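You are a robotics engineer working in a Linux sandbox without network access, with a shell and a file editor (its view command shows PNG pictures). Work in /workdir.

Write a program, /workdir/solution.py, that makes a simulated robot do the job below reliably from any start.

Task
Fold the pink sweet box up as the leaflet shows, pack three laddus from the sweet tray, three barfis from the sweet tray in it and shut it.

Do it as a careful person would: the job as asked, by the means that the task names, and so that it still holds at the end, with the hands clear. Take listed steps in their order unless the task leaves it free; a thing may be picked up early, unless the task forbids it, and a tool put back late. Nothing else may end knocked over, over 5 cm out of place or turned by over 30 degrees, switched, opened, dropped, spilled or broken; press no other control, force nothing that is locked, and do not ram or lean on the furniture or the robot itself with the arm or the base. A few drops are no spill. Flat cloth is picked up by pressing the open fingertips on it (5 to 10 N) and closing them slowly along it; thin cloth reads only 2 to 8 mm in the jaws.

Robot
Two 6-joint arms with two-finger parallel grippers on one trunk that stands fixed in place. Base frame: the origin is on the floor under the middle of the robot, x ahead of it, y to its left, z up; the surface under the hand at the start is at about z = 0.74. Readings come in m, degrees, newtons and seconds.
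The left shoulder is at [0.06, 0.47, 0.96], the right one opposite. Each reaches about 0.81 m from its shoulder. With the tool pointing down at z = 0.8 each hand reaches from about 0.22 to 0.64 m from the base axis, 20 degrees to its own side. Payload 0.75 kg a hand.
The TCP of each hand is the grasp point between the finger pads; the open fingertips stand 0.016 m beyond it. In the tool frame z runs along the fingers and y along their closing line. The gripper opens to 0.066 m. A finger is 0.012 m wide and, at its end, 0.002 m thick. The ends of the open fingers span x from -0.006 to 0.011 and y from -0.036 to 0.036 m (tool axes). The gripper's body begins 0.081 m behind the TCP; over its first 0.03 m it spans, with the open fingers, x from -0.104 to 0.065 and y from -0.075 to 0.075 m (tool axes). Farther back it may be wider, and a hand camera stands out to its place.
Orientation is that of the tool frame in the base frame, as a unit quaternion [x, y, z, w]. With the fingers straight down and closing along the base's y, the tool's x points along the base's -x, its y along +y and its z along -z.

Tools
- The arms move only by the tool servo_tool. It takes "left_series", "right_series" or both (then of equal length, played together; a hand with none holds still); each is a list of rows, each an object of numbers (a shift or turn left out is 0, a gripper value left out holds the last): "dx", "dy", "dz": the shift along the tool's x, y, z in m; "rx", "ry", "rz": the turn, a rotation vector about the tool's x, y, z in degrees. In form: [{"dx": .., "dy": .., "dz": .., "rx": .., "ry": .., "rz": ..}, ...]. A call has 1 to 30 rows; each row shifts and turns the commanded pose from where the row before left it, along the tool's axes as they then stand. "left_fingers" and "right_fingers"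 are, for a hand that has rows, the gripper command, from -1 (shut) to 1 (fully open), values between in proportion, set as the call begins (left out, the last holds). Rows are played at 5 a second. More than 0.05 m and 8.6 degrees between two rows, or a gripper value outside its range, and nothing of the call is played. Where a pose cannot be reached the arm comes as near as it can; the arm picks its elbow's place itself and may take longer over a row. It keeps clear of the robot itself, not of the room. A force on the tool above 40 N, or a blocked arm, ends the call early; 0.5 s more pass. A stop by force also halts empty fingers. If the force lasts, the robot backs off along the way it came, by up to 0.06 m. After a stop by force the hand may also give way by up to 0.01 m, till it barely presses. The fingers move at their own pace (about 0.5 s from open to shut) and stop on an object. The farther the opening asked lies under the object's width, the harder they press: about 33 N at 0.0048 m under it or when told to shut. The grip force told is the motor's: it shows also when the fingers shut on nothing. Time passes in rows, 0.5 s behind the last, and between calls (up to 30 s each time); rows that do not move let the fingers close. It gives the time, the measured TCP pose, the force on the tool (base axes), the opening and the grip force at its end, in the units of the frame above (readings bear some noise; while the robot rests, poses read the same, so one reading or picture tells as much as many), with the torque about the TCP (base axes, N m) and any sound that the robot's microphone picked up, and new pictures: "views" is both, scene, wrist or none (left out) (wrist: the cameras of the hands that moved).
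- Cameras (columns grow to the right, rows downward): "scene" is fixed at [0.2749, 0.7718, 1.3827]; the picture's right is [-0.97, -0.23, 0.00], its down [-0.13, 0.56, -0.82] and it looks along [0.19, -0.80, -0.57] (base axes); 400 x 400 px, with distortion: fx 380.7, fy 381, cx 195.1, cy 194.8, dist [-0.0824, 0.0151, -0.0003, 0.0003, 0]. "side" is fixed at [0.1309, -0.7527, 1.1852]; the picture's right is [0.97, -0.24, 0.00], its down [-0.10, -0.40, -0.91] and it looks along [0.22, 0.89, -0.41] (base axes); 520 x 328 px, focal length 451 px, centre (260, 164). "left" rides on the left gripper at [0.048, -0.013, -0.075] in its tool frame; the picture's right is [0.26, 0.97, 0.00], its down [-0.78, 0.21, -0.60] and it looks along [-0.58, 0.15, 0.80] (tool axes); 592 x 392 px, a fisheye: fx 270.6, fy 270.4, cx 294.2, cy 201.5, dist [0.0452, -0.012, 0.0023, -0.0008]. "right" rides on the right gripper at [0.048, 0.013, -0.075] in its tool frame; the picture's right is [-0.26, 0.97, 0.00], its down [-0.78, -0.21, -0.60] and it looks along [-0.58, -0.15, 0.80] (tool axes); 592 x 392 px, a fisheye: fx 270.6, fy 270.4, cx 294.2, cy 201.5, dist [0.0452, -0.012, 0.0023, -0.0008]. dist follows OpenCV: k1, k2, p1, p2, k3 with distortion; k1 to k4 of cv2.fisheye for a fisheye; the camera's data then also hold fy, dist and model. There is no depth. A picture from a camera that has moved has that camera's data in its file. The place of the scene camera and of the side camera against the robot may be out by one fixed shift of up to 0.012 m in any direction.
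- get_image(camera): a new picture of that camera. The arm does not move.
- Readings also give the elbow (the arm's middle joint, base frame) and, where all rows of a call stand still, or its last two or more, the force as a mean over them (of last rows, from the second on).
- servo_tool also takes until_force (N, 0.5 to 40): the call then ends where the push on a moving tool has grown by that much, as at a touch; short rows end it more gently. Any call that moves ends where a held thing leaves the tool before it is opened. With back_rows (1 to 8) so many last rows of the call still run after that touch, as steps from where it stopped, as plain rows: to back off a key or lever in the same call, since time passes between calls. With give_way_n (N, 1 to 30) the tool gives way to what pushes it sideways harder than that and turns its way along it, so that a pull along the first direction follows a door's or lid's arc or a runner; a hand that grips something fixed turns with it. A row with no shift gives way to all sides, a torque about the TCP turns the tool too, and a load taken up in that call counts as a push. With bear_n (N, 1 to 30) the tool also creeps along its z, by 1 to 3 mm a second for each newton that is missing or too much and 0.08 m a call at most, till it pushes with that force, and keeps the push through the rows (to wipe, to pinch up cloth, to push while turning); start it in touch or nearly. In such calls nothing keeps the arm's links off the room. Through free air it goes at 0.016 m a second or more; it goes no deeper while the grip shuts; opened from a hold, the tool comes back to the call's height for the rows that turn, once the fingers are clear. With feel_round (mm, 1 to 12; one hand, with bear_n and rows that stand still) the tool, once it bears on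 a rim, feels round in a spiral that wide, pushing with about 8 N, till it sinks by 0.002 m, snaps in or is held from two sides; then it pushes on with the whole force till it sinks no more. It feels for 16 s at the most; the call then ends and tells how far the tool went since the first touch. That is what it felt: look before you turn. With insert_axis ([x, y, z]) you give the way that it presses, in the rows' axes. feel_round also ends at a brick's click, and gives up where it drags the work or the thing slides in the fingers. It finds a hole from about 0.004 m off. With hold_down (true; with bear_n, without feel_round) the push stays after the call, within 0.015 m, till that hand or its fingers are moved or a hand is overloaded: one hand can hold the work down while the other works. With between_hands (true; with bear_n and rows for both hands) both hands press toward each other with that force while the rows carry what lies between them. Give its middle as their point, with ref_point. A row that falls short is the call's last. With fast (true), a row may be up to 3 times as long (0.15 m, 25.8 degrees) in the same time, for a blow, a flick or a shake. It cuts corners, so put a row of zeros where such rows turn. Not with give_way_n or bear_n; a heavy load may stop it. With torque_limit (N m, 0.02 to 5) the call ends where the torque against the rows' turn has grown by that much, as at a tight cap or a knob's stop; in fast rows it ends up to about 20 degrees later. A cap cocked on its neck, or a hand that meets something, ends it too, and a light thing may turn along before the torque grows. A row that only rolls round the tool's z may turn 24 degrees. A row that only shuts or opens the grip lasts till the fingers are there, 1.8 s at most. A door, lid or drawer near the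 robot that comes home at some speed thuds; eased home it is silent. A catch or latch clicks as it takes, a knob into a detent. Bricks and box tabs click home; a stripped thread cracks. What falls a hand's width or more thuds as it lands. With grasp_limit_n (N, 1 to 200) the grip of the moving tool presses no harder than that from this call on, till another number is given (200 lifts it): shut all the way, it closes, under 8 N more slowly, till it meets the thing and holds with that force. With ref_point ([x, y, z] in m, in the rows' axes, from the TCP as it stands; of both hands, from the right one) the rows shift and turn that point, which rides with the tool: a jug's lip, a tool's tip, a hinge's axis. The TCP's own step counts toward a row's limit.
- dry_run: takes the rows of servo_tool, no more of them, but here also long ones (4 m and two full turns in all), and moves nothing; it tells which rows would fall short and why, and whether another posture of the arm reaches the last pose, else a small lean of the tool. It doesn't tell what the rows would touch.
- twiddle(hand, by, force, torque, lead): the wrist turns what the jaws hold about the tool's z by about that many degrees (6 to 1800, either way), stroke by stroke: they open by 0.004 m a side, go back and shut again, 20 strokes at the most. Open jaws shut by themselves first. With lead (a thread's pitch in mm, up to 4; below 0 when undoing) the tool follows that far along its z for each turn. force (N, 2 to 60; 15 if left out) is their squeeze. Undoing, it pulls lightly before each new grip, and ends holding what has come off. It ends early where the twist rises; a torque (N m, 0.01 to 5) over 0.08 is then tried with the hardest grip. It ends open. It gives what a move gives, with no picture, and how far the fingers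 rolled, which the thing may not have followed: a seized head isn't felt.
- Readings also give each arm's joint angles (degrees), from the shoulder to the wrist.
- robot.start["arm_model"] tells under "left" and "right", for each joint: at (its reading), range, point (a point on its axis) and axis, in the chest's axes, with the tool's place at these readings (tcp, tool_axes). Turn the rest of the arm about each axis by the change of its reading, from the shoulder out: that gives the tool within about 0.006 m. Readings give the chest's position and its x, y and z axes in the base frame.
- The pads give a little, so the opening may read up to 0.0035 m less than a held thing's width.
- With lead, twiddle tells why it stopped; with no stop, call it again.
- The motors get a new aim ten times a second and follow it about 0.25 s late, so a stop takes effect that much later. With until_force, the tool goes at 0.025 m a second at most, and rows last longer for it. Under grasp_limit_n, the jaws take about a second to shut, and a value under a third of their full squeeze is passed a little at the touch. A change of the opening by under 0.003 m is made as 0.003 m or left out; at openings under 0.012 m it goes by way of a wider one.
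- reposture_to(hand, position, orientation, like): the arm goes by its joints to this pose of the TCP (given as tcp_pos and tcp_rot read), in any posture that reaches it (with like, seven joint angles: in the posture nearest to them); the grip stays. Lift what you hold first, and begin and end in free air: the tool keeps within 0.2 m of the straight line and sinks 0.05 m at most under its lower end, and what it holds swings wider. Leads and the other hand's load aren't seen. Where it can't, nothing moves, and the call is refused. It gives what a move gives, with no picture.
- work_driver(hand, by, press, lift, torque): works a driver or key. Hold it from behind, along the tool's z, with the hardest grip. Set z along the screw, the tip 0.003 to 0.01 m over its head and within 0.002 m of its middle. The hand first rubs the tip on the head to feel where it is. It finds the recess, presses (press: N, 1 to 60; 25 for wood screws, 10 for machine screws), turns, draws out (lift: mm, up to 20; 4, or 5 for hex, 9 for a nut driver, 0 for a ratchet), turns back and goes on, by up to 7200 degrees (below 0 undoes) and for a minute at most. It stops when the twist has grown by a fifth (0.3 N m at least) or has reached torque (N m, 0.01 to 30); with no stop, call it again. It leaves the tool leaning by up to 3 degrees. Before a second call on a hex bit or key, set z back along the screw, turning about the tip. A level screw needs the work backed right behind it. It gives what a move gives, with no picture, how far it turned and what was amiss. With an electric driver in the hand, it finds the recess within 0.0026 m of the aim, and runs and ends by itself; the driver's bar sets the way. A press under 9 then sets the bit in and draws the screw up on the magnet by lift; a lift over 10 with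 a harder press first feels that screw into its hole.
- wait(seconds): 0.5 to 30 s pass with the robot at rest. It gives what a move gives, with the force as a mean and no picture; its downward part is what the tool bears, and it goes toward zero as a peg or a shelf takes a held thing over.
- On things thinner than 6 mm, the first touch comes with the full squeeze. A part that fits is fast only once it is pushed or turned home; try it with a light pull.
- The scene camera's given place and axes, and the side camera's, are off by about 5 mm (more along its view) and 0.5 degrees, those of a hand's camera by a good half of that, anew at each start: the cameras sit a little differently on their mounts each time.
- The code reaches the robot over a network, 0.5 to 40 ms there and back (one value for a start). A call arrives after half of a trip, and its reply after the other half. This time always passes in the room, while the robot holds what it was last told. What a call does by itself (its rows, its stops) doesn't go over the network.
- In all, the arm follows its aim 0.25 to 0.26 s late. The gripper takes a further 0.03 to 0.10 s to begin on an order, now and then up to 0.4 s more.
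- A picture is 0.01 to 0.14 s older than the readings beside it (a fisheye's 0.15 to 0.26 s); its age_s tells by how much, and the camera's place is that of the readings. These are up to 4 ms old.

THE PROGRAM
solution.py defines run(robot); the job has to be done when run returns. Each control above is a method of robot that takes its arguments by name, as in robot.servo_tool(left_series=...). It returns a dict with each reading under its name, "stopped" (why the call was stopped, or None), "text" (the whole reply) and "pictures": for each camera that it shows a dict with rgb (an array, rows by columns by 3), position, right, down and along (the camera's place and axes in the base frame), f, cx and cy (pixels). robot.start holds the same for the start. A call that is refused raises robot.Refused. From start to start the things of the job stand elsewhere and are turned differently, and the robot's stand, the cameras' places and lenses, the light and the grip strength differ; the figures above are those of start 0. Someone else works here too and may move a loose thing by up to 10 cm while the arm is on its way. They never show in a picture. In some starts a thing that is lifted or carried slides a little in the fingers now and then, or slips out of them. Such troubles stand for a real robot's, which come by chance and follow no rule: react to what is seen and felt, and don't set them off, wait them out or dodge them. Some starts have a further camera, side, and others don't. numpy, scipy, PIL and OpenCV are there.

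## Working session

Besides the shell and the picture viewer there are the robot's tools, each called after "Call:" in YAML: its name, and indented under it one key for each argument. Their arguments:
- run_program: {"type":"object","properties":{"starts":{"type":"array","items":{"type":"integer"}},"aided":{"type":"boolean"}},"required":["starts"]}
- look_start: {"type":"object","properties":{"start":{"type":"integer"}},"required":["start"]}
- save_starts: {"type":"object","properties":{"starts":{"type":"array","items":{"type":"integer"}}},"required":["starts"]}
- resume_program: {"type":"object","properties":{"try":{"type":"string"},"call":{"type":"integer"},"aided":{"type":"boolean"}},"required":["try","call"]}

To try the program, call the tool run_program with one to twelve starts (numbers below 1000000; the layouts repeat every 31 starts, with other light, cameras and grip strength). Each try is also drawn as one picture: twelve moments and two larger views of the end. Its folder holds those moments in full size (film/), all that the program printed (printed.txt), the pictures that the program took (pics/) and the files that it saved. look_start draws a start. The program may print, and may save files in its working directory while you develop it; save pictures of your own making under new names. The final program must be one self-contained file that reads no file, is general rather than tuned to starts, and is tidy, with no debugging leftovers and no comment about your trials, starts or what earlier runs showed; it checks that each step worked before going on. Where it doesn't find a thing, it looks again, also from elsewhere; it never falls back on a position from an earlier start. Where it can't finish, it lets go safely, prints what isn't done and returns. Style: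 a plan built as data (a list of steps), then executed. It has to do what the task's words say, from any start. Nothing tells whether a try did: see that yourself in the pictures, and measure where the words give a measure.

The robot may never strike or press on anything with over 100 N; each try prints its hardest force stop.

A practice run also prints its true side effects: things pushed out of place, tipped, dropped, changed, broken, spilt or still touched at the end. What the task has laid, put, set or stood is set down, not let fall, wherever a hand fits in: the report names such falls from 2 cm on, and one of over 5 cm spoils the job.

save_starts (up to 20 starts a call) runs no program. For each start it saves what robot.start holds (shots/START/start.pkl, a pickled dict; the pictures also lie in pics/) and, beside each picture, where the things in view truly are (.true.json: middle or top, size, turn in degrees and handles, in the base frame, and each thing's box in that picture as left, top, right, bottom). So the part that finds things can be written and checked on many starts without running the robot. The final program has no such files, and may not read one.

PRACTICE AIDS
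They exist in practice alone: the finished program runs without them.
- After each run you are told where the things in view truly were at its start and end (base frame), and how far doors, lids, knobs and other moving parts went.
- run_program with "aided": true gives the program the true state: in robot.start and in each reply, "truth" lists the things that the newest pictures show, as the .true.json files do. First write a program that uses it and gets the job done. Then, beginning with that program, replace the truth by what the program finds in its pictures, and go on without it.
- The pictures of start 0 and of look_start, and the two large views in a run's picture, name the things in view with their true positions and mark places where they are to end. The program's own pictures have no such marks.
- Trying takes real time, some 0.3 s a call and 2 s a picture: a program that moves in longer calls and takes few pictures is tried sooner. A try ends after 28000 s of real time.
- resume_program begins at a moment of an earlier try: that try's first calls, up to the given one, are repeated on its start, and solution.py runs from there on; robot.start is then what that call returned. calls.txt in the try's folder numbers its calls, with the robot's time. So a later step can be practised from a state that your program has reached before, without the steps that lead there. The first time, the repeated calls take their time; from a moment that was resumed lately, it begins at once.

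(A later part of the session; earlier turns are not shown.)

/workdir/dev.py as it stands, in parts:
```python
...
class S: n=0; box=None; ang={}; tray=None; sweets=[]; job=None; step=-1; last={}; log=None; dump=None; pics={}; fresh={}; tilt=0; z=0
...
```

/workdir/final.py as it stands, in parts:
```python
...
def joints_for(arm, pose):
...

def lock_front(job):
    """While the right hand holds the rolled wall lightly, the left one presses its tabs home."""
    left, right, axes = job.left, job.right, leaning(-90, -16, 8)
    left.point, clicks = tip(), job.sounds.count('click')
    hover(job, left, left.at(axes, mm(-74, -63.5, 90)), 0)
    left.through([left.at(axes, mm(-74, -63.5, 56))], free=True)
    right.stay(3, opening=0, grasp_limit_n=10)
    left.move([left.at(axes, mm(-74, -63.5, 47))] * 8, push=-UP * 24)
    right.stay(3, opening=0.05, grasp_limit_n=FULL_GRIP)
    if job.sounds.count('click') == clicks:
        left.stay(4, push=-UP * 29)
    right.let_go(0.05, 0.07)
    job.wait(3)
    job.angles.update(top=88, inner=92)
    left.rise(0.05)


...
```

```bash
cd /workdir; ./st 073_start16 2 3 200 | cut -c1-200 | head -90
```

```text
=== 2 lay the blank ready @24
25 81s bring>slide_blank>hover L13 e-1.0,0.7,-2.4 F0,-0,1  
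    sight_box (323,206,48.3) moved 1.5,-0.2,0.1 err 3.3,-5.6,-0.7 m59 s0.96
26 84s bring>slide_blank L8 e-0.3,1.5,0.9 F-1,3,11 [320,212,742,49] 
27 85s bring>slide_blank L3 e-0.2,1.6,0.8 F-2,2,22  
28 88s bring>slide_blank>hover R16 e-1.3,0.7,2.6 F-4,-2,1  
    sight_box (323,206,48.3) moved 0.0,0.0,0.0 err 3.3,-5.6,-0.7 m62 s0.40
29 90s bring>slide_blank R7 e0.6,1.1,2.6 F-3,-2,2  
30 92s bring>slide_blank R3 e0.9,1.0,1.9 F6,2,14 [320,212,741,49] 
31 98s bring>slide_blank L30 e2.7,65.3,-2.9 F-0,0,0 o0.0/0 R30 e1.3,5.3,2.3 F-1,-0,1 [388,124,742,18] {'stopped': 'stopped in row 27 (left hand): the force on the tool passed its limit at 40 N (the re
!! TROUBLE stopped in row 27 (left hand): the force on the tool passed its limit at 40 N (the readings are from after the stop); the commanded pose is now the measured one bring>slide_blank>harmless_s
32 98s stand_back>start_afresh>renew [388,124,741,18] 
33 99s stand_back>start_afresh>renew [387,124,742,18] 
34 100s stand_back L2 e-0.2,-0.1,0.1 F0,-1,-0 o0.0/0  
35 101s stand_back>let_go L2 e-0.2,-0.1,0.1 F-0,-1,-0 o0.0/0  
36 102s stand_back>let_go L4 e-0.8,-0.8,-0.9 F-1,1,-1 o0.0/0  
37 103s stand_back R2 e-0.1,-0.1,-0.0 F3,1,-0  
38 104s stand_back>let_go R2 e-0.1,-0.1,-0.0 F3,0,-1  
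39 105s stand_back>let_go R3 e0.9,-0.2,-2.4 F3,0,-2  
40 108s inspect>watch L12 e-0.2,-0.2,2.8 F0,-3,-1 o66.1/0 R12 e-0.6,0.5,-1.5 F3,-0,-1 o65.8/0  
   fit_box (389,117,17.8) err 2.2,-6.9,-0.2 m404 s0.86 0.1s
!! TROUBLE it does not look right afterwards 
41 109s stand_back L2 e-0.4,0.1,1.5 F1,-1,-1 o66.1/0  
42 110s stand_back R2 e-0.2,-0.7,-0.9 F3,-0,-0 o65.8/0  
43 113s bring>slide_blank>hover L10 e1.1,-1.1,-1.6 F0,-0,2  
    sight_box (390,117,17.9) moved 0.5,-0.4,0.1 err 2.7,-7.3,-0.1 m73 s0.95
44 115s bring>slide_blank L8 e-1.6,2.5,0.4 F-2,3,8  
45 116s bring>slide_blank L3 e-1.1,2.2,0.3 F-0,1,17 [388,123,742,18] 
46 120s bring>slide_blank>hover R14 e-0.3,0.3,0.8 F-3,-2,1  
    sight_box (390,118,18.0) moved -0.1,0.9,0.0 err 1.6,-5.4,-0.0 m75 s0.87
47 122s bring>slide_blank R8 e-0.8,1.4,1.8 F-2,-2,1  
48 123s bring>slide_blank R3 e-0.7,1.4,1.4 F-1,0,13 [388,123,741,18] 
49 128s bring>slide_blank L24 e0.4,2.3,-0.1 F-4,8,13 R24 e1.0,1.0,1.6 F1,-4,14 [396,102,741,-8] 
50 129s bring>slide_blank L2 e-0.5,1.5,0.7 F-1,1,-2 R2 e-0.5,4.1,5.7 F0,1,0 [396,102,742,-8] 
51 131s bring>slide_blank L4 e0.5,1.1,-0.1 F-0,0,-1 R4 e-0.4,0.6,-4.4 F-0,-1,-1  
52 134s bring>inspect>watch L11 e-0.7,-0.7,-0.3 F3,0,-0 o65.8/0 R11 e1.0,0.6,-1.3 F1,3,-1 o65.8/0  
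   fit_box (398,97,-9.2) err 1.9,-5.1,-1.2 m355 s0.83 0.1s
53 136s bring>slide_blank>hover L10 e0.3,3.1,-0.1 F-2,0,1 R10 e0.9,-0.5,2.1 F3,1,0 o65.8/0  
    sight_box (397,94,-9.1) moved -0.5,-2.9,0.1 err 1.3,-8.0,-1.1 m73 s0.98
54 138s bring>slide_blank L8 e-1.6,2.2,0.3 F-4,1,8 [396,102,741,-8] 
55 140s bring>slide_blank L3 e-1.0,2.0,0.2 F-1,1,18 [396,102,742,-9] 
56 143s bring>slide_blank>hover R14 e-0.9,2.3,1.1 F-4,-6,1  
    sight_box (399,96,-9.1) moved 1.7,2.0,-0.0 err 3.1,-6.0,-0.1 m73 s0.95
57 145s bring>slide_blank R8 e1.1,2.1,4.1 F-0,-0,1  
58 146s bring>slide_blank R3 e0.8,1.5,1.5 F5,9,12 [396,102,741,-9] 
59 152s bring>slide_blank L27 e-0.2,3.5,-0.2 F-5,6,12 R27 e-5.1,-0.1,1.5 F1,-8,13 [378,84,742,-36] 
60 153s bring>slide_blank L2 e-0.9,0.6,-0.0 F1,-0,-2 R2 e-0.5,1.6,3.9 F-0,0,-2  
61 155s bring>slide_blank L4 e-0.7,-0.2,-1.6 F1,0,-2 R4 e1.2,-1.4,-3.6 F-1,0,-1  
62 157s bring>inspect>watch L11 e0.9,-2.0,-0.4 F2,1,-1 o65.8/0 R11 e1.3,-0.6,-1.2 F-0,3,-1 o65.8/0  
   fit_box (382,77,-36.5) err 3.6,-6.6,-0.5 m361 s0.89 0.1s
63 160s bring>slide_blank>hover L9 e0.9,2.9,0.0 F-2,0,1 R9 e0.6,-0.6,0.5 F1,2,-0 o65.8/0  
    sight_box (379,76,-36.6) moved -2.4,-1.2,-0.0 err 1.2,-7.8,-0.6 m59 s0.88
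64 162s bring>slide_blank L8 e-0.4,0.5,0.1 F-0,-1,5  
65 163s bring>slide_blank L3 e-0.4,0.7,-0.0 F1,1,13  
66 167s bring>slide_blank>hover R14 e-3.3,0.6,1.9 F1,-4,1  
    sight_box (380,77,-36.4) moved 0.7,1.2,0.1 err 1.9,-6.6,-0.4 m74 s0.96
67 169s bring>slide_blank R8 e-1.3,-0.1,1.9 F0,-5,4  
68 170s bring>slide_blank R3 e-1.2,0.4,1.5 F-1,1,15 [378,84,741,-36] 
69 174s bring>slide_blank L18 e-1.4,0.9,-0.3 F-7,1,14 R18 e5.8,-1.2,1.8 F4,3,7 [351,80,742,-56] 
70 175s bring>slide_blank L2 e-0.6,0.4,-0.1 F1,-0,-2 R2 e-2.1,0.3,4.7 F0,-0,-0  
71 176s bring>slide_blank L4 e-0.6,0.1,-0.1 F1,1,-1 R4 e1.0,-1.4,-2.6 F-1,0,-2  
72 179s bring>inspect>watch L11 e-2.0,-1.3,0.9 F3,2,-1 o65.8/0 R11 e0.7,-0.9,-0.2 F-1,3,-0 o65.8/0  
   fit_box (355,73,-56.8) err 3.9,-6.6,-0.8 m399 s0.87 0.1s
73 182s bring>slide_blank>hover L10 e-0.3,0.8,-1.2 F-0,-0,0 R10 e-0.9,-1.5,0.3 F1,3,0 o65.8/0  
    sight_box (355,72,-56.4) moved 0.0,-1.8,0.4 err 3.9,-8.5,-0.4 m64 s0.87
74 184s bring>slide_blank L8 e-2.1,-0.7,0.2 F-3,-2,5  
75 186s bring>slide_blank L3 e-1.8,-0.4,0.1 F-1,1,15  
76 189s bring>slide_blank>hover R14 e-1.4,0.2,-1.6 F2,-4,1  
    sight_box (354,73,-56.7) moved -0.7,1.0,-0.3 err 3.2,-7.5,-0.7 m72 s0.89
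77 191s bring>slide_blank R8 e-0.9,0.4,1.6 F-0,0,3  
78 192s bring>slide_blank R3 e-0.9,0.5,1.2 F-1,4,15 [351,80,741,-56] 
79 197s bring>slide_blank L23 e-1.1,2.5,-0.4 F-10,-0,13 R23 e4.8,0.8,1.8 F7,-2,14 [353,90,741,-80] 
80 198s bring>slide_blank L2 e1.6,0.4,0.1 F1,-0,-1 R2 e-0.1,-0.4,2.3 F-1,1,-2 [353,90,742,-80] 
81 200s bring>slide_blank L4 e1.1,-0.5,-1.4 F-0,0,-2 R4 e1.6,-0.6,-1.7 F-0,0,-2  
82 202s bring>inspect>watch L11 e-0.9,-0.2,-0.7 F0,2,-1 o65.8/0 R11 e1.5,1.4,-2.1 F-2,2,0 o65.8/0  
   fit_box (357,83,-81.0) err 4.2,-6.7,-1.0 m460 s0.88 0.1s
83 205s bring>slide_blank>hover L9 e0.9,-0.7,0.4 F-1,-3,1 R9 e-0.7,-1.6,0.2 F-0,3,-0 o65.8/0  
    sight_box (357,82,-81.0) moved -0.6,-1.1,0.0 err 3.6,-7.8,-1.0 m55 s0.80
84 207s bring>slide_blank L8 e-0.6,-0.8,0.2 F-1,-0,2  
85 208s bring>slide_blank L3 e-0.3,-0.1,-0.3 F1,2,12 [354,90,742,-80] 
86 212s bring>slide_blank>hover R13 e-1.0,-0.5,0.7 F3,-3,1  
    sight_box (357,82,-80.7) moved 0.1,0.2,0.3 err 2.7,-7.7,-0.7 m96 s0.90
87 214s bring>slide_blank R8 e-0.7,0.3,1.9 F-0,-1,2  
88 215s bring>slide_blank R3 e-1.0,0.9,1.5 F-4,4,11 [354,90,741,-80] 
89 217s bring>slide_blank L6 e1.9,-0.5,-0.3 F-5,-3,10 R6 e-6.9,-10.9,1.8 F0,1,3 [341,102,742,-88] 
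90 218s bring>slide_blank L2 e2.2,0.2,0.2 F-0,2,-1 R2 e0.5,1.7,3.8 F0,1,-0  
91 219s bring>slide_blank L4 e0.9,-1.4,-0.2 F1,0,-1 R4 e0.2,0.2,-2.6 F1,-1,-2  
92 222s bring>inspect>watch L11 e0.9,-1.8,2.0 F1,1,-1 o66.1/0 R11 e1.0,0.1,0.3 F-1,3,0 o65.8/0  
   fit_box (344,96,-89.0) err 3.4,-6.3,-1.0 m490 s0.88 0.1s
93 223s survey>park R5 e-0.2,2.1,0.2 F-1,4,-0 o65.8/0  
```

```bash
cd /workdir; for r in runs/07[0-3]_start*; do echo "## $r $(grep -c 'click' $r/log.txt)"; grep -h "lock_front \|roll_front R5\|lock_front>wait" $r/log.txt | grep -v "L4 e.* F.*,-\?[0-5] " | sed 's/fold_front>//; s/lock_front//; s/^[0-9]* [0-9]*s //; s/e[-0-9.]*,[-0-9.]*,/z/; s/\[[^]]*\]//; s/F-\?[0-9]*,-\?[0-9]*,/F/; s/{.heard.: .click, click.}/CLICK/; s/  */ /g' | tr '\n' '|' | cut -c1-420; echo; done; ./st 073_start16 12 13 200 | sed -n '/^254 /,/^268 /p' | cut -c1-330
```

```text
## runs/070_start1 1
roll_front R5 z-10.3 F0 o8.3/31 fr90 in110 top70 | R3 z1.1 F-0 o8.7/11 | L8 z7.0 F25 o0.0/24 | R3 z-1.2 F1 o50.1/0 in106 top72 | L4 z4.7 F27 o0.0/24 in90 top89 sR89 CLICK|>wait |

## runs/070_start4 1
roll_front R5 z-4.6 F-2 o8.8/19 in110 fr90 top70 | R3 z1.9 F-0 o8.6/10 | L8 z7.7 F29 o0.0/23 in108 top72 | R3 z1.5 F0 o50.4/0 in88 top92 CLICK|>wait |

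## runs/070_start5 1
roll_front R5 z-10.8 F1 o0.0/26 |roll_front R5 z-8.8 F-0 o8.3/34 in110 fr90 top70 | R3 z3.8 F-1 o8.5/11 | L8 z7.6 F26 o0.0/26 | R3 z-0.4 F0 o50.3/0 in90 top89 sL90 sR89 CLICK|>wait top94 in86 |

## runs/070_start6 1
roll_front R5 z24.9 F9 o36.0/22 |roll_front R5 z2.4 F8 o44.5/19 in54 top66 |roll_front R5 z-13.3 F0 o8.5/22 fr90 in112 top68 | R3 z2.3 F0 o8.5/11 | L8 z7.6 F31 o0.0/17 in109 top71 | R3 z1.4 F3 o49.3/0 in87 top92 feL90 sL89 CLICK|>wait |

## runs/070_start7 1
roll_front R5 z-5.2 F2 o18.8/28 in78 top86 sR89 |roll_front R5 z-13.6 F-0 o8.1/33 top79 | R3 z0.8 F-1 o8.7/12 | L8 z4.5 F27 o0.0/26 in100 top81 CLICK| R3 z-0.2 F0 o50.4/0 in88 top91 |>wait |

## runs/070_start8 1
roll_front R5 z-6.6 F0 o8.4/25 in110 fr90 top70 | R3 z1.7 F-1 o8.7/11 | L8 z7.1 F29 o0.0/20 | R3 z0.6 F1 o49.8/0 in89 top90 CLICK|>wait sR90 |

## runs/071_start6 1
roll_front R5 z-8.8 F-2 o8.5/22 fr90 in110 top70 |roll_front R5 z-13.2 F4 o8.2/22 in113 top67 beL66 sR88 | R3 z2.1 F-0 o8.5/11 | L8 z7.7 F29 o0.0/17 in110 top70 | R3 z1.3 F0 o50.3/0 in93 top86 sL89 CLICK|>wait |

## runs/072_start10 1
roll_front R5 z-10.8 F-2 o8.2/33 fr90 in110 top70 | R3 z0.5 F7 o8.5/12 | L8 z7.4 F32 o0.0/26 | R3 z-3.3 F2 o50.7/0 in89 top90 sR89 CLICK|>wait top95 |

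## runs/072_start11 1
roll_front R5 z-10.8 F1 o0.0/17 |roll_front R5 z-8.0 F2 o8.3/22 in110 fr90 top70 | R3 z0.5 F7 o8.6/12 | L8 z3.9 F28 o0.0/16 | R3 z-2.1 F2 o49.9/0 in106 top73 | L4 z2.6 F23 o0.0/17 in95 top84 sL89 sR89 CLICK|>wait top90 in89 |

## runs/072_start12 1
roll_front R5 z-8.3 F0 o0.0/24 |roll_front R5 z-5.6 F5 o8.2/30 in110 top70 sR88 | R3 z-0.1 F2 o8.6/11 | L8 z4.5 F27 o0.0/24 | R3 z-2.2 F0 o50.4/0 in106 top72 | L4 z2.7 F25 o0.0/24 in93 top86 sL89 CLICK|>wait top91 in88 |

## runs/072_start13 1
roll_front R5 z-8.2 F0 o8.3/33 fr90 in110 top70 | R3 z0.8 F2 o8.6/11 | L8 z4.5 F25 o0.0/25 | R3 z-1.9 F1 o50.6/0 in107 top72 | L4 z2.4 F26 o0.0/26 in93 top86 sL89 sR89 CLICK|>wait top92 in87 |

## runs/072_start14 1
roll_front R5 z-13.3 F1 o0.0/16 |roll_front R5 z-4.7 F9 o22.1/20 in62 fr89 top96 |roll_front R5 z-9.6 F5 o8.4/21 fr90 in110 top70 | R3 z-1.6 F6 o8.7/11 in109 | L8 z4.2 F23 o0.0/16 in98 top83 CLICK| R3 z-3.6 F2 o50.1/0 in88 top91 |>wait |

## runs/072_start9 1
roll_front R5 z-10.8 F1 o0.0/17 |roll_front R5 z-10.1 F0 o8.4/15 in110 top70 | R3 z-0.8 F7 o8.4/14 | L8 z6.5 F30 o0.0/16 | R3 z-2.0 F1 o50.0/0 in90 top89 sL89 sR89 CLICK|>wait top94 in86 |

## runs/073_start15 1
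roll_front R5 z-9.0 F1 o8.1/33 in110 top70 | R3 z-1.2 F8 o8.6/12 | L8 z6.3 F26 o0.0/26 | R3 z-1.3 F0 o49.9/0 in106 top73 | L4 z4.4 F27 o0.0/26 in90 top89 sL89 sR89 CLICK|>wait top94 in86 |

## runs/073_start16 0
roll_front R5 z45.9 F-14 o10.1/33 in112 top68 | R3 z-11.7 F-3 o8.8/12 | L8 z4.4 F26 o0.0/26 | R3 z-10.5 F-0 o50.4/0 in80 sL88 | L4 z2.2 F27 o0.0/26 |>wait |roll_front R5 z-10.5 F-0 o8.0/33 fr90 in114 top66 | R3 z-1.4 F5 o8.8/12 | L8 z4.6 F29 o0.0/26 in111 top69 | R3 z-2.7 F3 o50.0/0 in108 | L4 z4.6 F33 o0.0/26 |>wait |roll_front R5 z-8.3 F1 o8.0/33 fr90 in116 top64 | R3 z-3.2 F4 o8.8/12 | L8 z4.9 F25 o0.0/25 in112 to

## runs/073_start17 1
roll_front R5 z-7.4 F0 o8.3/33 in110 fr90 top70 | R3 z-0.8 F2 o8.5/11 | L8 z5.2 F27 o0.0/26 | R3 z-1.7 F0 o50.4/0 in106 top73 | L4 z3.4 F26 o0.0/25 in91 top88 sL89 CLICK|>wait top92 in87 sR90 |

## runs/073_start18 1
roll_front R5 z-8.0 F2 o8.4/20 in110 fr90 top70 | R3 z0.2 F4 o8.7/11 | L8 z5.5 F27 o0.0/16 | R3 z-2.2 F1 o49.6/0 in106 top73 | L4 z3.5 F27 o0.0/16 in89 top90 sL90 sR89 CLICK|>wait |

## runs/073_start19 1
roll_front R5 z-8.5 F5 o8.2/33 in110 fr90 | R3 z-0.2 F1 o8.6/11 | L8 z4.8 F25 o0.0/26 | R3 z-0.9 F-0 o50.2/0 in107 top72 | L4 z3.0 F26 o0.0/26 in94 top85 sL89 sR89 CLICK|>wait top92 in88 |

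## runs/073_start20 1
roll_front R5 z-7.6 F-2 o8.3/26 fr90 in110 top70 beL72 | R3 z-0.7 F4 o8.5/12 | L8 z5.5 F28 o0.0/21 | R3 z-2.0 F0 o50.4/0 in106 top73 | L4 z3.5 F27 o0.0/21 in90 top89 CLICK|>wait |

## runs/073_start21 1
roll_front R5 z-10.6 F4 o8.2/30 in111 top70 | R3 z-1.4 F8 o8.6/10 | L8 z6.2 F28 o0.0/23 in109 top71 | R3 z-3.7 F3 o49.4/0 in106 top73 | L4 z3.9 F28 o0.0/24 fr90 in90 top90 sR89 CLICK|>wait |

## runs/073_start22 1
roll_front R5 z-8.2 F0 o8.1/33 in110 top70 | R3 z-0.0 F6 o8.7/12 | L8 z7.6 F28 o0.0/25 | R3 z-0.2 F0 o50.1/0 in106 top73 | L4 z5.6 F29 o0.0/26 fr91 in89 top90 sL89 sR89 CLICK|>wait top94 |

254 634s fold_front>roll_front R3 e2.5,-1.1,2.2 F-2,-9,9 o42.7/1 [345,140,741,-21] top68 in31 sR86 
255 635s fold_front>roll_front R2 e2.7,-0.7,2.0 F-0,-10,10 o39.5/3 [345,140,741,-20] in48 feR94 
256 637s fold_front>roll_front R2 e2.8,-1.3,-1.9 F1,4,2 o35.3/1 [345,140,742,-21] in68 feR93 {'stopped': 'stopped in row 2 (right hand): the held thing left the tool; the commanded pose is now the mea
257 638s fold_front>roll_front>renew [345,140,741,-21] 
258 639s fold_front>roll_front>renew [346,141,741,-20] in73 fr89 top70 feR91 
259 641s fold_front>roll_front R2 e1.2,-1.5,-6.2 F-0,0,2 o28.3/1 [345,140,742,-21] in81 top73 feR89 sR88 {'stopped': 'stopped in row 2 (right hand): the held thing left the tool; the commanded pose is
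260 642s fold_front>roll_front>renew [345,139,741,-21] 
261 642s fold_front>roll_front>renew  
262 644s fold_front>roll_front R1 e-0.3,-2.1,-2.2 F-1,-11,-2 o23.4/3 [344,138,745,-22,t2] in88 
263 645s fold_front>roll_front R5 e0.1,3.4,45.9 F-2,-30,-14 o10.1/33 [348,137,783,-20,t22] in112 top68 
264 646s fold_front>roll_front>let_go L2 e5.3,1.2,2.9 F-1,3,2 o24.8/0 [354,140,794,-20,t23] beL65 
265 647s fold_front>roll_front>let_go L3 e1.2,-1.4,0.9 F-0,-0,-2 o24.8/0 [355,145,803,-23,t22] in110 top70 beL62 
266 651s fold_front R15 e11.0,-6.7,-13.2 F2,5,-1 o8.0/31 [400,45,790,-27,t2] in112 top68 
267 652s fold_front R1 e-0.6,-3.9,-12.4 F1,-0,-2 o8.0/31 [389,53,791,-26,t3] 
    follow_box err 1.0,-3.0,0.0 -> err -2.0,-8.0,-0.2
268 655s fold_front>lock_front>hover L13 e0.4,-2.4,4.6 F-0,-0,4 [394,50,789,-26,t6] 
```

```bash
cd /workdir; sed -n '/^ *25[6-9]\b/p;/^ *26[0-6]\b/p' runs/073_start16/calls.txt | cut -c1-700; grep -n "^26[23] " runs/073_start16/log.txt | cut -c1-900; sed -n 1,200p dev.py
```

```text
256 637.0 s servo_tool
257 637.8 s reposture_to
258 639.1 s reposture_to
259 640.8 s servo_tool
260 641.5 s reposture_to
261 642.3 s reposture_to
262 643.5 s servo_tool
263 645.1 s servo_tool
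264 646.0 s servo_tool
265 647.2 s servo_tool
266 650.9 s servo_tool
362:262 644s fold_front>roll_front R1 e-0.3,-2.1,-2.2 F-1,-11,-2 o23.4/3 [344,138,745,-22,t2] in88 
363:263 645s fold_front>roll_front R5 e0.1,3.4,45.9 F-2,-30,-14 o10.1/33 [348,137,783,-20,t22] in112 top68 
"""practice harness: logs, compares with the truth, saves states; the program itself is final.py"""
import sys,os,pickle,glob,time,traceback,json
import numpy as np
import final as F
from final import *
NAMES={'front wall':'front','wall top':'top','inner wall':'inner','back wall':'back','lid flap':'tuck','left lid wing':'left wing','right lid wing':'right wing'}
SHORT={'left side':'sL','right side':'sR','front':'fr','top':'top','inner':'in','back':'bk','lid':'lid','tuck':'tk','left front ear':'feL','right front ear':'feR','left back ear':'beL','right back ear':'beR','left wing':'wL','right wing':'wR'}
class S: n=0; box=None; ang={}; tray=None; sweets=[]; job=None; step=-1; last={}; log=None; dump=None; pics={}; fresh={}; tilt=0; z=0
def log(*a):
    if S.log is None: S.log=open('log.txt','w')
    print(*a,file=S.log,flush=True)
def tag():
    st=[f.name for f in traceback.extract_stack() if f.filename.endswith('final.py')]
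    return '>'.join(s for s in st if s not in('run','attempt','perform','verify','carry_out','move','through','play','stay','call','<genexpr>','<lambda>','approach','<listcomp>'))
def truth(r):
    th=r.get('truth')
    if not th: return ''
    out=''; S.fresh={}
    for e in th:
        if e['name']=='pink sweet box':
            S.box=on_table(*e['centre'][:2],e['yaw']); S.tilt=e['tilt']; t='[%d,%d,%d,%d%s]'%(*np.round(np.array(e['centre'])*1e3),e['yaw'],',t%s'%e['tilt'] if e['tilt'] else '')
            if t!=S.last.get('b'): out+=t
            S.last['b']=t
        elif e['name']=='sweet tray': S.tray=on_table(*e['centre'][:2],e['yaw'])
        elif 'now' in e and e['name'].startswith('pink'):
            n=e['name'][15:]; n=NAMES.get(n,n); S.fresh[n]=e['now']
            if abs(e['now']-S.last.get(n,0))>=1.5: out+=' %s%d'%(SHORT[n],round(e['now'])); S.last[n]=e['now']
            S.ang[n]=e['now']
    S.sweets=[e for e in th if e['name'] in KINDS]
    return out
class Proxy:
    def __init__(s,robot): s.r=robot; s.start=robot.start; s.Refused=robot.Refused
    def __getattr__(s,name):
        def call(**k):
            try: r=getattr(s.r,name)(**k)
            except s.Refused as e: log('REFUSED',name,tag(),e); raise
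            S.n+=1; out=[]
            for c,p in (r.get('pictures') or {}).items(): p['file']='%s/pics/%03d_%s.png'%(os.getcwd(),S.n,c)
            job=S.job; old=job.reply; job.reply=r
            for h in job.hands.values():
                if h.name+'_series' in k:
                    e=h.miss()*1e3; f=np.array(r[h.name+'_wrist_force'])@job.box[:3,:3]
                    out+=['%s%d e%.1f,%.1f,%.1f F%.0f,%.0f,%.0f o%.1f/%.0f'%(h.name[0].upper(),len(k[h.name+'_series']),*e,*f,r[h.name+'_opening']*1e3,r[h.name+'_grip_force'])]
            job.reply=old
            extra={a[:30]:str(b)[:110] for a,b in r.items() if not a.startswith(('left_','right_','chest','stopped ')) and a not in('text','truth','pictures','clock') and b and 'allow' not in a and 'so far' not in a}
            log(S.n,'%.0fs'%r['clock'],tag(),*out,truth(r),extra or '')
            return r
        return call
def err(T,Tt,period=360):
    if Tt is None or T is None: return ''
    return 'err %.1f,%.1f,%.1f'%(*(T[:2,3]-Tt[:2,3])*1e3,wrap(yaw_of(T)-yaw_of(Tt),period))
def pz(T): return '(%.0f,%.0f,%.1f)'%(*T[:2,3]*1e3,yaw_of(T))
def vdump(kind,views,**k):
    if S.dump is None: S.dump=open('vision.pkl','wb')
    pickle.dump(dict(kind=kind,n=S.n,step=S.step,tag=tag(),views=[({a:b for a,b in v.lens.items() if a!='rgb'},v.pose,[f.astype('f4') for f in v.fingers]) for v in views],tbox=S.box,tang=dict(S.ang),fresh=dict(S.fresh),ttray=S.tray,sweets=S.sweets,**k),S.dump); S.dump.flush()
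def wrapf(name):
    def deco(w):
        f=getattr(F,name); setattr(F,name,lambda *a,**k:w(f,*a,**k))
    return deco
@wrapf('fit_box')
def _(f,views,pose,angles,doubts):
    t=time.process_time(); fit=f(views,pose,angles,doubts); vdump('box',views,pose=pose,angles=dict(angles),doubts=doubts,fit=tuple(fit)); ranges=[n for d in doubts for n in d]
    log('   fit_box',pz(fit.pose),err(fit.pose,S.box),'m%d s%.2f'%(fit.matched,fit.support),*['%s %.0f/%s'%(SHORT[n],fit.angles[n],S.fresh.get(n,'?')) for n in ranges],'%.1fs'%(time.process_time()-t)); return fit
@wrapf('fit_edges')
def _(f,views,shape,pose,angles,*a):
    fit=f(views,shape,pose,angles,*a); caller=sys._getframe(2).f_code.co_name
    if caller=='<genexpr>':
        S.fits.append(fit)
        if len(S.fits)==1: vdump('edges',views,shape=shape.colour,pose=pose,angles=dict(angles),args=a,caller='sight_box',fit=tuple(fit))
    elif caller not in('fit_box',):
        vdump('edges',views,shape=shape.colour,pose=pose,angles=dict(angles),args=a,caller=caller,fit=tuple(fit))
        if caller!='fit_camera': log('   ',caller,pz(fit.pose),'moved %.1f,%.1f,%.1f'%(*gap(pose,fit.pose)[:2]*1e3,gap(pose,fit.pose)[5]),err(fit.pose,S.box) if shape is BOX else err(fit.pose,S.tray,180),'m%d s%.2f'%(fit.matched,fit.support))
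        else: log('    fit_camera',pz(fit.pose),'m%d s%.2f'%(fit.matched,fit.support))
    return fit
def serr(sw):
    c=[e for e in S.sweets if e['name']==sw.kind]
    if not c: return ''
    e=min(c,key=lambda e:length(np.array(e['centre'][:2])-sw.pose[:2,3])); return '%.1f,%.1f'%tuple((sw.pose[:2,3]-e['centre'][:2])*1e3)+(',%.0f'%wrap(yaw_of(sw.pose)-e['yaw'],90) if sw.kind=='barfi' else '')
@wrapf('find_sweets')
def _(f,view,kind):
    r=f(view,kind); vdump('sweets',[view],what=kind); log('    find',kind,*[pz(s.pose)+serr(s) for s in r]); return r
@wrapf('fit_sweet')
def _(f,view,kind,place):
    r=f(view,kind,place)
    if sys._getframe(2).f_code.co_name!='find_sweets': vdump('sweet',[view],what=kind,place=place); log('    fit',kind,pz(r[0].pose),serr(r[0]),'%.2f'%r[1])
    return r
@wrapf('solve_arms')
def _(f,sightings,box):
    r=f(sightings,box); pickle.dump((sightings,box,S.box),open('sightings%d.pkl'%sightings[-1].round,'wb'))
    for n,(o,m) in r[0].items(): log('    cal',n,np.round(np.degrees(o),2),np.round(m[:3,3]*1e3,1),np.round(gap(np.eye(4),m)[3:],2))
    log('    cal box',pz(r[1]),err(r[1],S.box),'misfit %.2f'%r[2],len(sightings)); return r
@wrapf('follow_box')
def _(f,job,hand,hold):
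    b=job.box; f(job,hand,hold); log('    follow_box',err(b,S.box),'->',err(job.box,S.box))
@wrapf('sight_box')
def _(f,job,hand):
    b=job.box; S.fits=[]
    try: f(job,hand)
    finally: log('    sight_box',pz(job.box),'moved %.1f,%.1f,%.1f'%(*gap(b,job.box)[:2]*1e3,gap(b,job.box)[5]),err(job.box,S.box),*['m%d s%.2f'%(x.matched,x.support) for x in S.fits[:1 if abs(F.merit(S.fits[1])/(F.merit(S.fits[0])+1e-9)-1)<.15 else 2]])
@wrapf('stand_back')
def _(f,job):
    e=sys.exc_info()[1]
    if isinstance(e,(ValueError,LookupError)): log('!! BUG',traceback.format_exc()[-600:])
    f(job)
_init=F.Trouble.__init__
def _ti(s,*a): _init(s,*a); log('!! TROUBLE',*a,tag())
F.Trouble.__init__=_ti
def key(r): return np.r_[r['clock']/1e3,r['left_tcp_pos'],r['right_tcp_pos']]
def save(job,label):
    r,rep=job.robot,job.reply; job.robot=job.reply=None
    pickle.dump((key(rep),S.n,S.step,label,job,S.ang,S.box,S.tray),open('state_%03d.pkl'%S.n,'wb')); job.robot,job.reply=r,rep
def restore(robot,load=None):
    best=pickle.load(open('/workdir/runs/'+load,'rb')) if load else None
    for f in [] if load else sorted(glob.glob('/workdir/runs/*/state_*.pkl'),reverse=True)[:3000]:
        try: st=pickle.load(open(f,'rb'))
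        except Exception: continue
        if np.abs(st[0]-key(robot.start)).max()<.0006: best=st; log('resumed',f); break
    _,S.n,S.step,_,job,S.ang,S.box,S.tray=best
    for k,v in vars(Job(robot)).items():
        if not hasattr(job,k): setattr(job,k,v)
    for h in job.hands.values(): h.watching=getattr(h,'watching',True)
    job.robot,job.reply=robot,robot.start; job.in_step=not load
    return job
class Done(BaseException): pass
def main(robot,stop=99,tries=None,hook=None,load=None,n=0,pre=None,step=None,abort=True):
    rb=Proxy(robot); first=0; truth(robot.start)
    if tries: F.TRIES=tries
    for c,p in (robot.start.get('pictures') or {}).items(): p['file']='%s/pics/000_%s.png'%(os.getcwd(),c)
    if robot.start['clock']>0.5: job=restore(rb,load); first=S.step if step is None else step; S.n=n or S.n
    else: job=Job(rb)
    S.job=job; co=F.carry_out; idx={id(s):i for i,s in enumerate(F.PLAN)}
    if hook: return hook(job)
    if pre: pre(job)
    def carry_out(_,step,*a):
        i=idx.get(id(step),S.step)
        if i<first: return None
        if i==len(F.PLAN)-1 and S.step<i-1 and abort: raise Done
        if i>=stop: raise Done
        S.step=i; save(job,step.name); log('=== %d %s @%d'%(i,step.name,S.n)); return co(job,step,*a)
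    F.carry_out=carry_out
    try: F.run(rb)
    except Done: S.step=stop; save(job,'stop')
    except Exception: log('!! CRASH',traceback.format_exc()); print('crashed')
    log('END',S.n,'%.0fs'%job.reply['clock'],'cpu %.0f'%time.process_time(),{SHORT[k]:round(v) for k,v in S.ang.items()})
```

```bash
cd /workdir; python - <<'E'
s=open('dev.py').read()
s=s.replace("""            job.reply=old
""","""                    if np.abs(e).max()>35 or S.verbose: out+=['\\n      JOINTS',r[h.name+'_joint angles'],'cmd',np.round(np.degrees(joints_for(h.name,h.command)),1),np.round(h.command[:3,3]*1e3,1),'aim',np.round(np.degrees(h.aim),1),'read',r[h.name+'_tcp_pos'],'\\n      TEXT',' '.join(l for l in r['text'].splitlines() if not l.startswith(('left_','right_','chest','truth')))[:500],'\\n     ']
            job.reply=old
""").replace("tilt=0; z=0","tilt=0; z=0; verbose=False")
open('dev.py','w').write(s)
E
./stub "stop=13,tries=1,pre=lambda job: setattr(dev.S,'verbose',True)"
```

```text
(no output)
```

Call:
resume_program:
  try: "073_start16"
  call: 241
  aided: true

```text
start 16: the program ran to its end; ended at 670 s after 38 calls; force stops 1, the hardest at 40 N; side effects: sw tray was pushed out of place; picture: runs/074_start16/film.png
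truly, at the start (base frame, m): pink sweet box middle [0.32, 0.212, 0.741], turned 49.0 degrees; laddu middle [0.339, -0.129, 0.76], turned -172.0 degrees; pink sweet box inside top [0.319, 0.213, 0.743], turned 49.0 degrees; laddu middle [0.363, -0.2, 0.76], turned 148.0 degrees; laddu middle [0.386, -0.271, 0.76], turned 108.0 degrees; barfi middle [0.412, -0.105, 0.754], turned 24.0 degrees; barfi middle [0.459, -0.247, 0.754], turned 14.0 degrees; barfi middle [0.435, -0.176, 0.754], turned 19.0 degrees; pink sweet box left front ear middle [0.316, 0.064, 0.741], turned to -0.0 degrees (shut 90.0, open 0.0); pink sweet box wall top middle [0.408, 0.134, 0.741], turned to -0.0 degrees (shut 90.0, open 0.0); pink sweet box front wall middle [0.389, 0.151, 0.741], turned to -0.0 degrees (shut 90.0, open 0.0); pink sweet box inner wall middle [0.428, 0.118, 0.741], turned to -0.0 degrees (shut 90.0, open 0.0); pink sweet box left side middle [0.245, 0.126, 0.741], turned to 0.0 degrees (shut 90.0, open 0.0); sweet tray middle [0.399, -0.188, 0.747], turned 18.0 degrees; pink sweet box left back ear middle [0.176, 0.186, 0.741], turned to 0.0 degrees (shut 90.0, open 0.0); pink sweet box right front ear middle [0.466, 0.236, 0.741], turned to -0.0 degrees (shut 90.0, open 0.0)
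truly, at the end (base frame, m): pink sweet box middle [0.397, 0.05, 0.742], turned -27.0 degrees; laddu middle [0.32, -0.225, 0.76], turned -103.0 degrees; pink sweet box inside top [0.398, 0.051, 0.743], turned -27.0 degrees; laddu middle [0.396, -0.229, 0.76], turned -143.0 degrees; laddu middle [0.471, -0.233, 0.76], turned 177.0 degrees; barfi middle [0.325, -0.153, 0.754], turned 95.0 degrees; barfi middle [0.475, -0.155, 0.754], turned 85.0 degrees; barfi middle [0.4, -0.154, 0.754], turned 90.0 degrees; pink sweet box wall top middle [0.367, -0.009, 0.787], turned to 85.5 degrees (shut 90.0, open 0.0); pink sweet box front wall middle [0.365, -0.012, 0.764], turned to 89.4 degrees (shut 90.0, open 0.0); pink sweet box inner wall middle [0.369, -0.006, 0.765], turned to 93.6 degrees (shut 90.0, open 0.0); pink sweet box left front ear middle [0.311, 0.02, 0.764], turned to 89.6 degrees (shut 90.0, open 0.0); pink sweet box right front ear middle [0.423, -0.038, 0.764], turned to 89.6 degrees (shut 90.0, open 0.0); pink sweet box left lid wing middle [0.387, 0.258, 0.742], turned to 1.5 degrees (shut 90.0, open 0.0); pink sweet box left back ear middle [0.371, 0.145, 0.764], turned to 73.7 degrees (shut 90.0, open 0.0); pink sweet box left side middle [0.316, 0.091, 0.764], turned to 90.5 degrees (shut 90.0, open 0.0)
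truly, parts that move: pink sweet box left front ear turns from 90 (shut) to 0 (open) degrees: -0 at the start, -4 to 146.1 on the way, 89.6 at the end; pink sweet box wall top turns from 90 (shut) to 0 (open) degrees: -0 at the start, -0 to 85.5 on the way, 85.5 at the end; pink sweet box front wall turns from 90 (shut) to 0 (open) degrees: -0 at the start, -0 to 90.7 on the way, 89.4 at the end; pink sweet box inner wall turns from 90 (shut) to 0 (open) degrees: -0 at the start, -0 to 110.8 on the way, 93.6 at the end; pink sweet box left side turns from 90 (shut) to 0 (open) degrees: 0 at the start, 0 to 136.4 on the way, 90.5 at the end; pink sweet box left back ear turns from 90 (shut) to 0 (open) degrees: 0 at the start, -4 to 131.7 on the way, 73.7 at the end; pink sweet box right front ear turns from 90 (shut) to 0 (open) degrees: -0 at the start, -6.3 to 137.2 on the way, 89.6 at the end; pink sweet box back wall turns from 90 (shut) to 0 (open) degrees: -0 at the start, -0.5 to 0.3 on the way, 0 at the end
```

```bash
cd /workdir; sed -n '/^254 /,$p' runs/074_start16/log.txt | grep -v "^ *$" | sed 's/fold_front>//' | grep -v "TEXT *$" | cut -c1-330 | head -90
```

```text
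254 633s roll_front R3 e1.5,-0.5,4.2 F-1,-14,12 o41.3/2 
      JOINTS [61.2, 50.3, 0.0, 63.5, 7.4, 45.0, 85.7] cmd [61.6 51.2 61.8  7.1 45.1 86.5] [340.5  85.5 799.7] aim [62.  51.2 62.9  2.4 46.2 83.6] read [0.3414, 0.0785, 0.8] 
      TEXT clock: 632.8 right joints allow a turn about the tool's z of: [90.0, -260.0] stops so far: 1, the hardest at 40 N 
      [343,139,741,-21] top68 in27 
255 634s roll_front R2 e1.7,0.3,2.9 F-0,-12,11 o39.2/3 
      JOINTS [61.3, 55.5, 0.0, 53.4, 6.4, 55.8, 86.5] cmd [61.8 56.4 51.9  6.1 56.  87.4] [338.5  86.2 790.4] aim [62.2 56.3 52.9  1.4 57.1 84.5] read [0.3402, 0.0806, 0.7912] 
      TEXT clock: 633.7 right joints allow a turn about the tool's z of: [80.0, -260.0] stops so far: 1, the hardest at 40 N 
       in47 feR94 sR87 
256 636s roll_front R2 e2.0,-2.3,-4.0 F-1,-0,2 o34.3/1 
      JOINTS [61.4, 59.5, 0.0, 47.6, 5.8, 61.8, 87.2] cmd [61.8 60.1 45.6  5.6 62.7 87.7] [337.   83.5 781.1] aim [62.3 59.9 46.5  0.9 63.5 84.9] read [0.3381, 0.0778, 0.7777] 
      TEXT clock: 635.5 right joints allow a turn about the tool's z of: [80.0, -260.0] stops so far: 1, the hardest at 40 N stopped in row 2 (right hand): the held thing left the tool; the commanded pose is now the measured one 
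      [344,140,742,-21] in75 fr89 feR91 {'stopped': 'stopped in row 2 (right hand): the held thing left the tool; the commanded pose is now the measured one'}
257 636s roll_front>renew [344,140,741,-21] 
258 637s roll_front>renew  in72 
259 639s roll_front R2 e0.5,-1.7,-7.1 F-1,-1,1 o28.7/0 
      JOINTS [61.7, 64.0, 0.0, 39.9, 5.3, 68.8, 87.9] cmd [61.8 64.2 38.5  5.2 69.9 88. ] [335.3  79.9 773.5] aim [62.4 63.8 39.2  0.6 70.4 85.2] read [0.3353, 0.0775, 0.7693] 
      TEXT clock: 638.6 right joints allow a turn about the tool's z of: [80.0, -260.0] stops so far: 1, the hardest at 40 N stopped in row 2 (right hand): the held thing left the tool; the commanded pose is now the measured one 
      [344,139,742,-21] in80 top76 feR89 {'stopped': 'stopped in row 2 (right hand): the held thing left the tool; the commanded pose is now the measured one'}
260 639s roll_front>renew [344,139,741,-21] 
261 640s roll_front>renew [343,139,741,-21] 
262 641s roll_front R1 e0.4,-0.7,-6.6 F-0,-1,4 o21.0/1 
      JOINTS [61.8, 68.2, 0.0, 31.5, 5.0, 76.0, 87.9] cmd [61.9 67.8 31.5  5.  76.  88.1] [334.   78.2 770.8] aim [62.5 67.5 32.3  0.3 76.7 85.3] read [0.3342, 0.0767, 0.7669] 
      TEXT clock: 641.0 right joints allow a turn about the tool's z of: [80.0, -260.0] stops so far: 1, the hardest at 40 N 
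       in88 sR88 
263 642s roll_front R5 e-0.9,-0.3,8.2 F-2,-19,-8 o8.0/33 
      JOINTS [62.0, 68.0, 0.0, 28.2, 4.6, 82.4, 87.7] cmd [61.8 69.5 25.2  4.7 83.3 88.2] [333.1  73.2 785.4] aim [62.5 70.2 25.9  0.  83.9 85.4] read [0.3295, 0.0705, 0.7855] 
      TEXT clock: 642.5 right joints allow a turn about the tool's z of: [80.0, -260.0] stops so far: 1, the hardest at 40 N 
      [343,136,757,-22,t9] in111 top69 
264 644s roll_front>let_go L2 e2.0,-1.7,0.7 F-0,-0,-1 o24.8/0 
      JOINTS [34.3, 25.0, 0.0, 127.3, 53.4, 41.0, 53.2] cmd [-34.3  23.3 126.8 -53.4  41.3 -53.9] [272.6 196.8 782.2] aim [-33.8  25.  127.2 -56.2  39.6 -52.5] read [0.2661, 0.2021, 0.7712] 
      TEXT clock: 643.5 left joints allow a turn about the tool's z of: [230.0, -120.0] stops so far: 1, the hardest at 40 N 
      [347,138,763,-23,t9] 
265 645s roll_front>let_go L3 e1.5,-0.7,0.9 F-0,-0,-2 o24.8/0 
      JOINTS [28.6, 15.6, 0.0, 127.7, 43.1, 48.6, 60.8] cmd [-28.6  14.3 126.8 -42.9  49.3 -61.4] [287.8 228.4 831.3] aim [-28.1  15.9 127.2 -46.   47.7 -59.9] read [0.2819, 0.2322, 0.8211] 
      TEXT clock: 644.6 left joints allow a turn about the tool's z of: [230.0, -110.0] stops so far: 1, the hardest at 40 N 
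      [347,139,764,-23,t9] in109 top71 
266 648s fold_front R12 e8.3,-4.1,-6.7 F-1,-1,2 o8.0/33 
      JOINTS [45.6, 58.8, 0.0, 50.2, 25.7, 77.9, 69.3] cmd [45.2 58.6 49.8 25.7 78.5 69.9] [389.6 -16.9 790.9] aim [47.  58.5 50.  21.4 79.1 67.5] read [0.3871, -0.0155, 0.7871] 
      TEXT clock: 647.6 right joints allow a turn about the tool's z of: [100.0, -240.0] stops so far: 1, the hardest at 40 N 
      [394,51,763,-26,t13] wL2 
267 648s fold_front R1 e3.2,-2.4,-7.0 F0,0,2 o8.0/33 
      JOINTS [46.1, 58.9, 0.0, 50.1, 25.9, 77.9, 70.0] cmd [46.4 58.5 49.7 26.2 78.1 70. ] [381.5  -7.7 793. ] aim [47.  58.5 50.  21.4 79.1 67.5] read [0.383, -0.012, 0.7868] 
      TEXT clock: 648.3 right joints allow a turn about the tool's z of: [100.0, -240.0] stops so far: 1, the hardest at 40 N 
      [391,54,763,-26,t13] 
    follow_box err -1.0,-4.0,0.0 -> err 1.7,-8.0,-0.5
268 652s lock_front>hover L13 e0.1,-0.3,1.2 F0,-1,2 o0.0/27 
      JOINTS [63.5, 27.2, 0.0, 96.5, -8.3, 40.6, 130.5] cmd [ -63.6   26.9   96.4    8.2   40.2 -130.2] [297.6  32.7 845.4] aim [ -63.    27.4   96.1    5.    39.2 -128.8] read [0.2977, 0.036, 0.8418] 
      TEXT clock: 651.5 left joints allow a turn about the tool's z of: [300.0, -40.0] stops so far: 1, the hardest at 40 N 
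      [389,56,763,-26,t13] 
    sight_box (398,49,-29.3) moved 5.8,3.1,-2.8 err 9.4,-6.8,-3.3 m88 s0.69 m100 s0.78
269 653s lock_front>hover L3 e-1.0,-1.9,0.1 F3,-1,-1 o0.0/26 
      JOINTS [62.1, 26.4, 0.0, 98.2, -5.8, 39.1, 124.4] cmd [ -62.    24.8   97.7    5.6   39.3 -123.9] [303.7  38.5 856.8] aim [ -61.6   26.6   97.5    3.    38.3 -123.2] read [0.3005, 0.0431, 0.8404] 
      TEXT clock: 652.8 left joints allow a turn about the tool's z of: [300.0, -50.0] stops so far: 1, the hardest at 40 N 
      [388,56,762,-26,t13] 
270 654s lock_front L4 e0.5,-4.5,2.5 F-2,0,6 o0.0/26 
      JOINTS [62.2, 30.3, 0.0, 98.8, -6.0, 34.4, 124.0] cmd [ -61.9   30.1   98.8    6.4   34.6 -124.5] [303.5  41.3 810.5] aim [ -61.6   30.4   98.7    3.4   33.3 -123.7] read [0.3, 0.0399, 0.8088] 
      TEXT clock: 654.2 left joints allow a turn about the tool's z of: [300.0, -50.0] stops so far: 1, the hardest at 40 N 
      [400,46,751,-26,t3] 
271 655s lock_front R3 e9.2,-4.3,-12.1 F2,-0,-2 o8.8/12 
      JOINTS [45.6, 59.3, 0.0, 50.1, 25.4, 77.7, 69.9] cmd [46.4 58.5 49.7 26.2 78.1 70. ] [381.5  -7.7 793. ] aim [47.  58.5 50.  21.4 79.1 67.5] read [0.3869, -0.0166, 0.7816] 
      TEXT clock: 655.3 right joints allow a turn about the tool's z of: [100.0, -240.0] stops so far: 1, the hardest at 40 N 
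      [398,48,751,-26,t4] 
272 658s lock_front L8 e-1.0,-2.8,4.4 F-0,-0,22 o0.0/26 
      JOINTS [62.2, 31.0, 0.0, 99.0, -6.3, 34.1, 124.4] cmd [ -61.7   33.2  100.2    6.3   34.9 -124.4] [295.6  59.1 777.4] aim [ -61.6   31.5   98.9    3.5   32.1 -123.8] read [0.2995, 0.042, 0.8019] 
      TEXT clock: 657.5 left joints allow a turn about the tool's z of: [300.0, -50.0] stops so far: 1, the hardest at 40 N 
      [398,48,752,-26,t6] in105 top75 
273 659s lock_front R3 e-2.2,-3.3,-11.6 F-2,-5,1 o50.4/0 
      JOINTS [46.6, 59.3, 0.0, 50.1, 26.0, 77.9, 70.1] cmd [46.4 58.5 49.7 26.2 78.1 70. ] [381.5  -7.7 793. ] aim [47.  58.5 50.  21.4 79.1 67.5] read [0.3775, -0.0102, 0.7822] 
      TEXT clock: 658.8 right joints allow a turn about the tool's z of: [100.0, -240.0] heard: click, click stops so far: 1, the hardest at 40 N 
      [398,48,751,-26,t6] in96 top83 {'heard': 'click, click'}
274 660s lock_front>let_go R2 e-2.1,-0.6,-6.0 F1,1,-2 o50.4/0 
      JOINTS [46.5, 59.1, 0.0, 49.5, 26.3, 78.3, 70.1] cmd [46.4 56.6 48.8 26.6 78.5 70. ] [ 3.861e+02 -8.000e-01  8.168e+02] aim [47.  58.5 50.  21.4 79.1 67.5] read [0.3789, -0.0081, 0.7879] 
      TEXT clock: 659.8 right joints allow a turn about the tool's z of: [100.0, -240.0] stops so far: 1, the hardest at 40 N 
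      [398,48,750,-27,t5] 
275 661s lock_front>let_go R4 e-0.4,-0.1,-4.3 F-0,-0,-2 o50.4/0 
      JOINTS [43.9, 56.3, 0.0, 42.0, 25.5, 88.5, 71.7] cmd [43.8 54.3 40.5 25.5 89.2 71.8] [408.3 -16.7 881.8] aim [44.5 56.3 41.7 20.7 89.8 69. ] read [0.4032, -0.0207, 0.8548] 
      TEXT clock: 661.1 right joints allow a turn about the tool's z of: [100.0, -240.0] stops so far: 1, the hardest at 40 N 
      [398,48,749,-27,t5] 
276 665s lock_front>wait [397,49,747,-27,t3] top85 in94 
277 666s lock_front>rise L2 e2.4,-1.0,2.6 F0,-1,-0 o0.0/26 
      JOINTS [61.8, 31.4, 0.0, 98.8, -6.2, 33.7, 124.5] cmd [ -61.7   29.8   98.3    6.6   33.5 -124.9] [308.5  35.2 816.9] aim [ -61.6   31.5   98.9    3.5   32.1 -123.8] read [0.3032, 0.0419, 0.8] 
      TEXT clock: 665.6 left joints allow a turn about the tool's z of: [300.0, -50.0] stops so far: 1, the hardest at 40 N 
      [397,50,742,-27] 
278 667s lock_front>rise L3 e0.7,0.1,-0.9 F0,1,-2 o0.0/26 
      JOINTS [61.7, 26.1, 0.0, 97.2, -5.3, 41.0, 123.5] cmd [ -61.7   24.2   96.5    5.7   41.2 -123.8] [307.3  38.2 866.5] aim [ -61.6   25.9   97.1    2.9   39.4 -123.1] read [0.3032, 0.0441, 0.8464] 
      TEXT clock: 666.7 left joints allow a turn about the tool's z of: [300.0, -50.0] stops so far: 1, the hardest at 40 N 
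279 670s inspect>watch L15 e1.0,-0.2,0.7 F3,0,-1 o65.8/0 
      JOINTS [17.3, -3.0, 0.0, 122.3, 41.2, 70.6, -5.5] cmd [-17.1  -4.4 122.3 -41.4  71.1   5.8] [302.6 264.3 967.7] aim [-17.   -3.1 122.1 -43.9  69.1   6.5] read [0.3036, 0.2643, 0.9598] 
      TEXT clock: 670.3 left joints allow a turn about the tool's z of: [170.0, -180.0] right joints allow a turn about the tool's z of: [160.0, -180.0] stops so far: 1, the hardest at 40 N 
      R15 e0.7,2.0,-1.5 F1,3,-0 o66.1/0 
```

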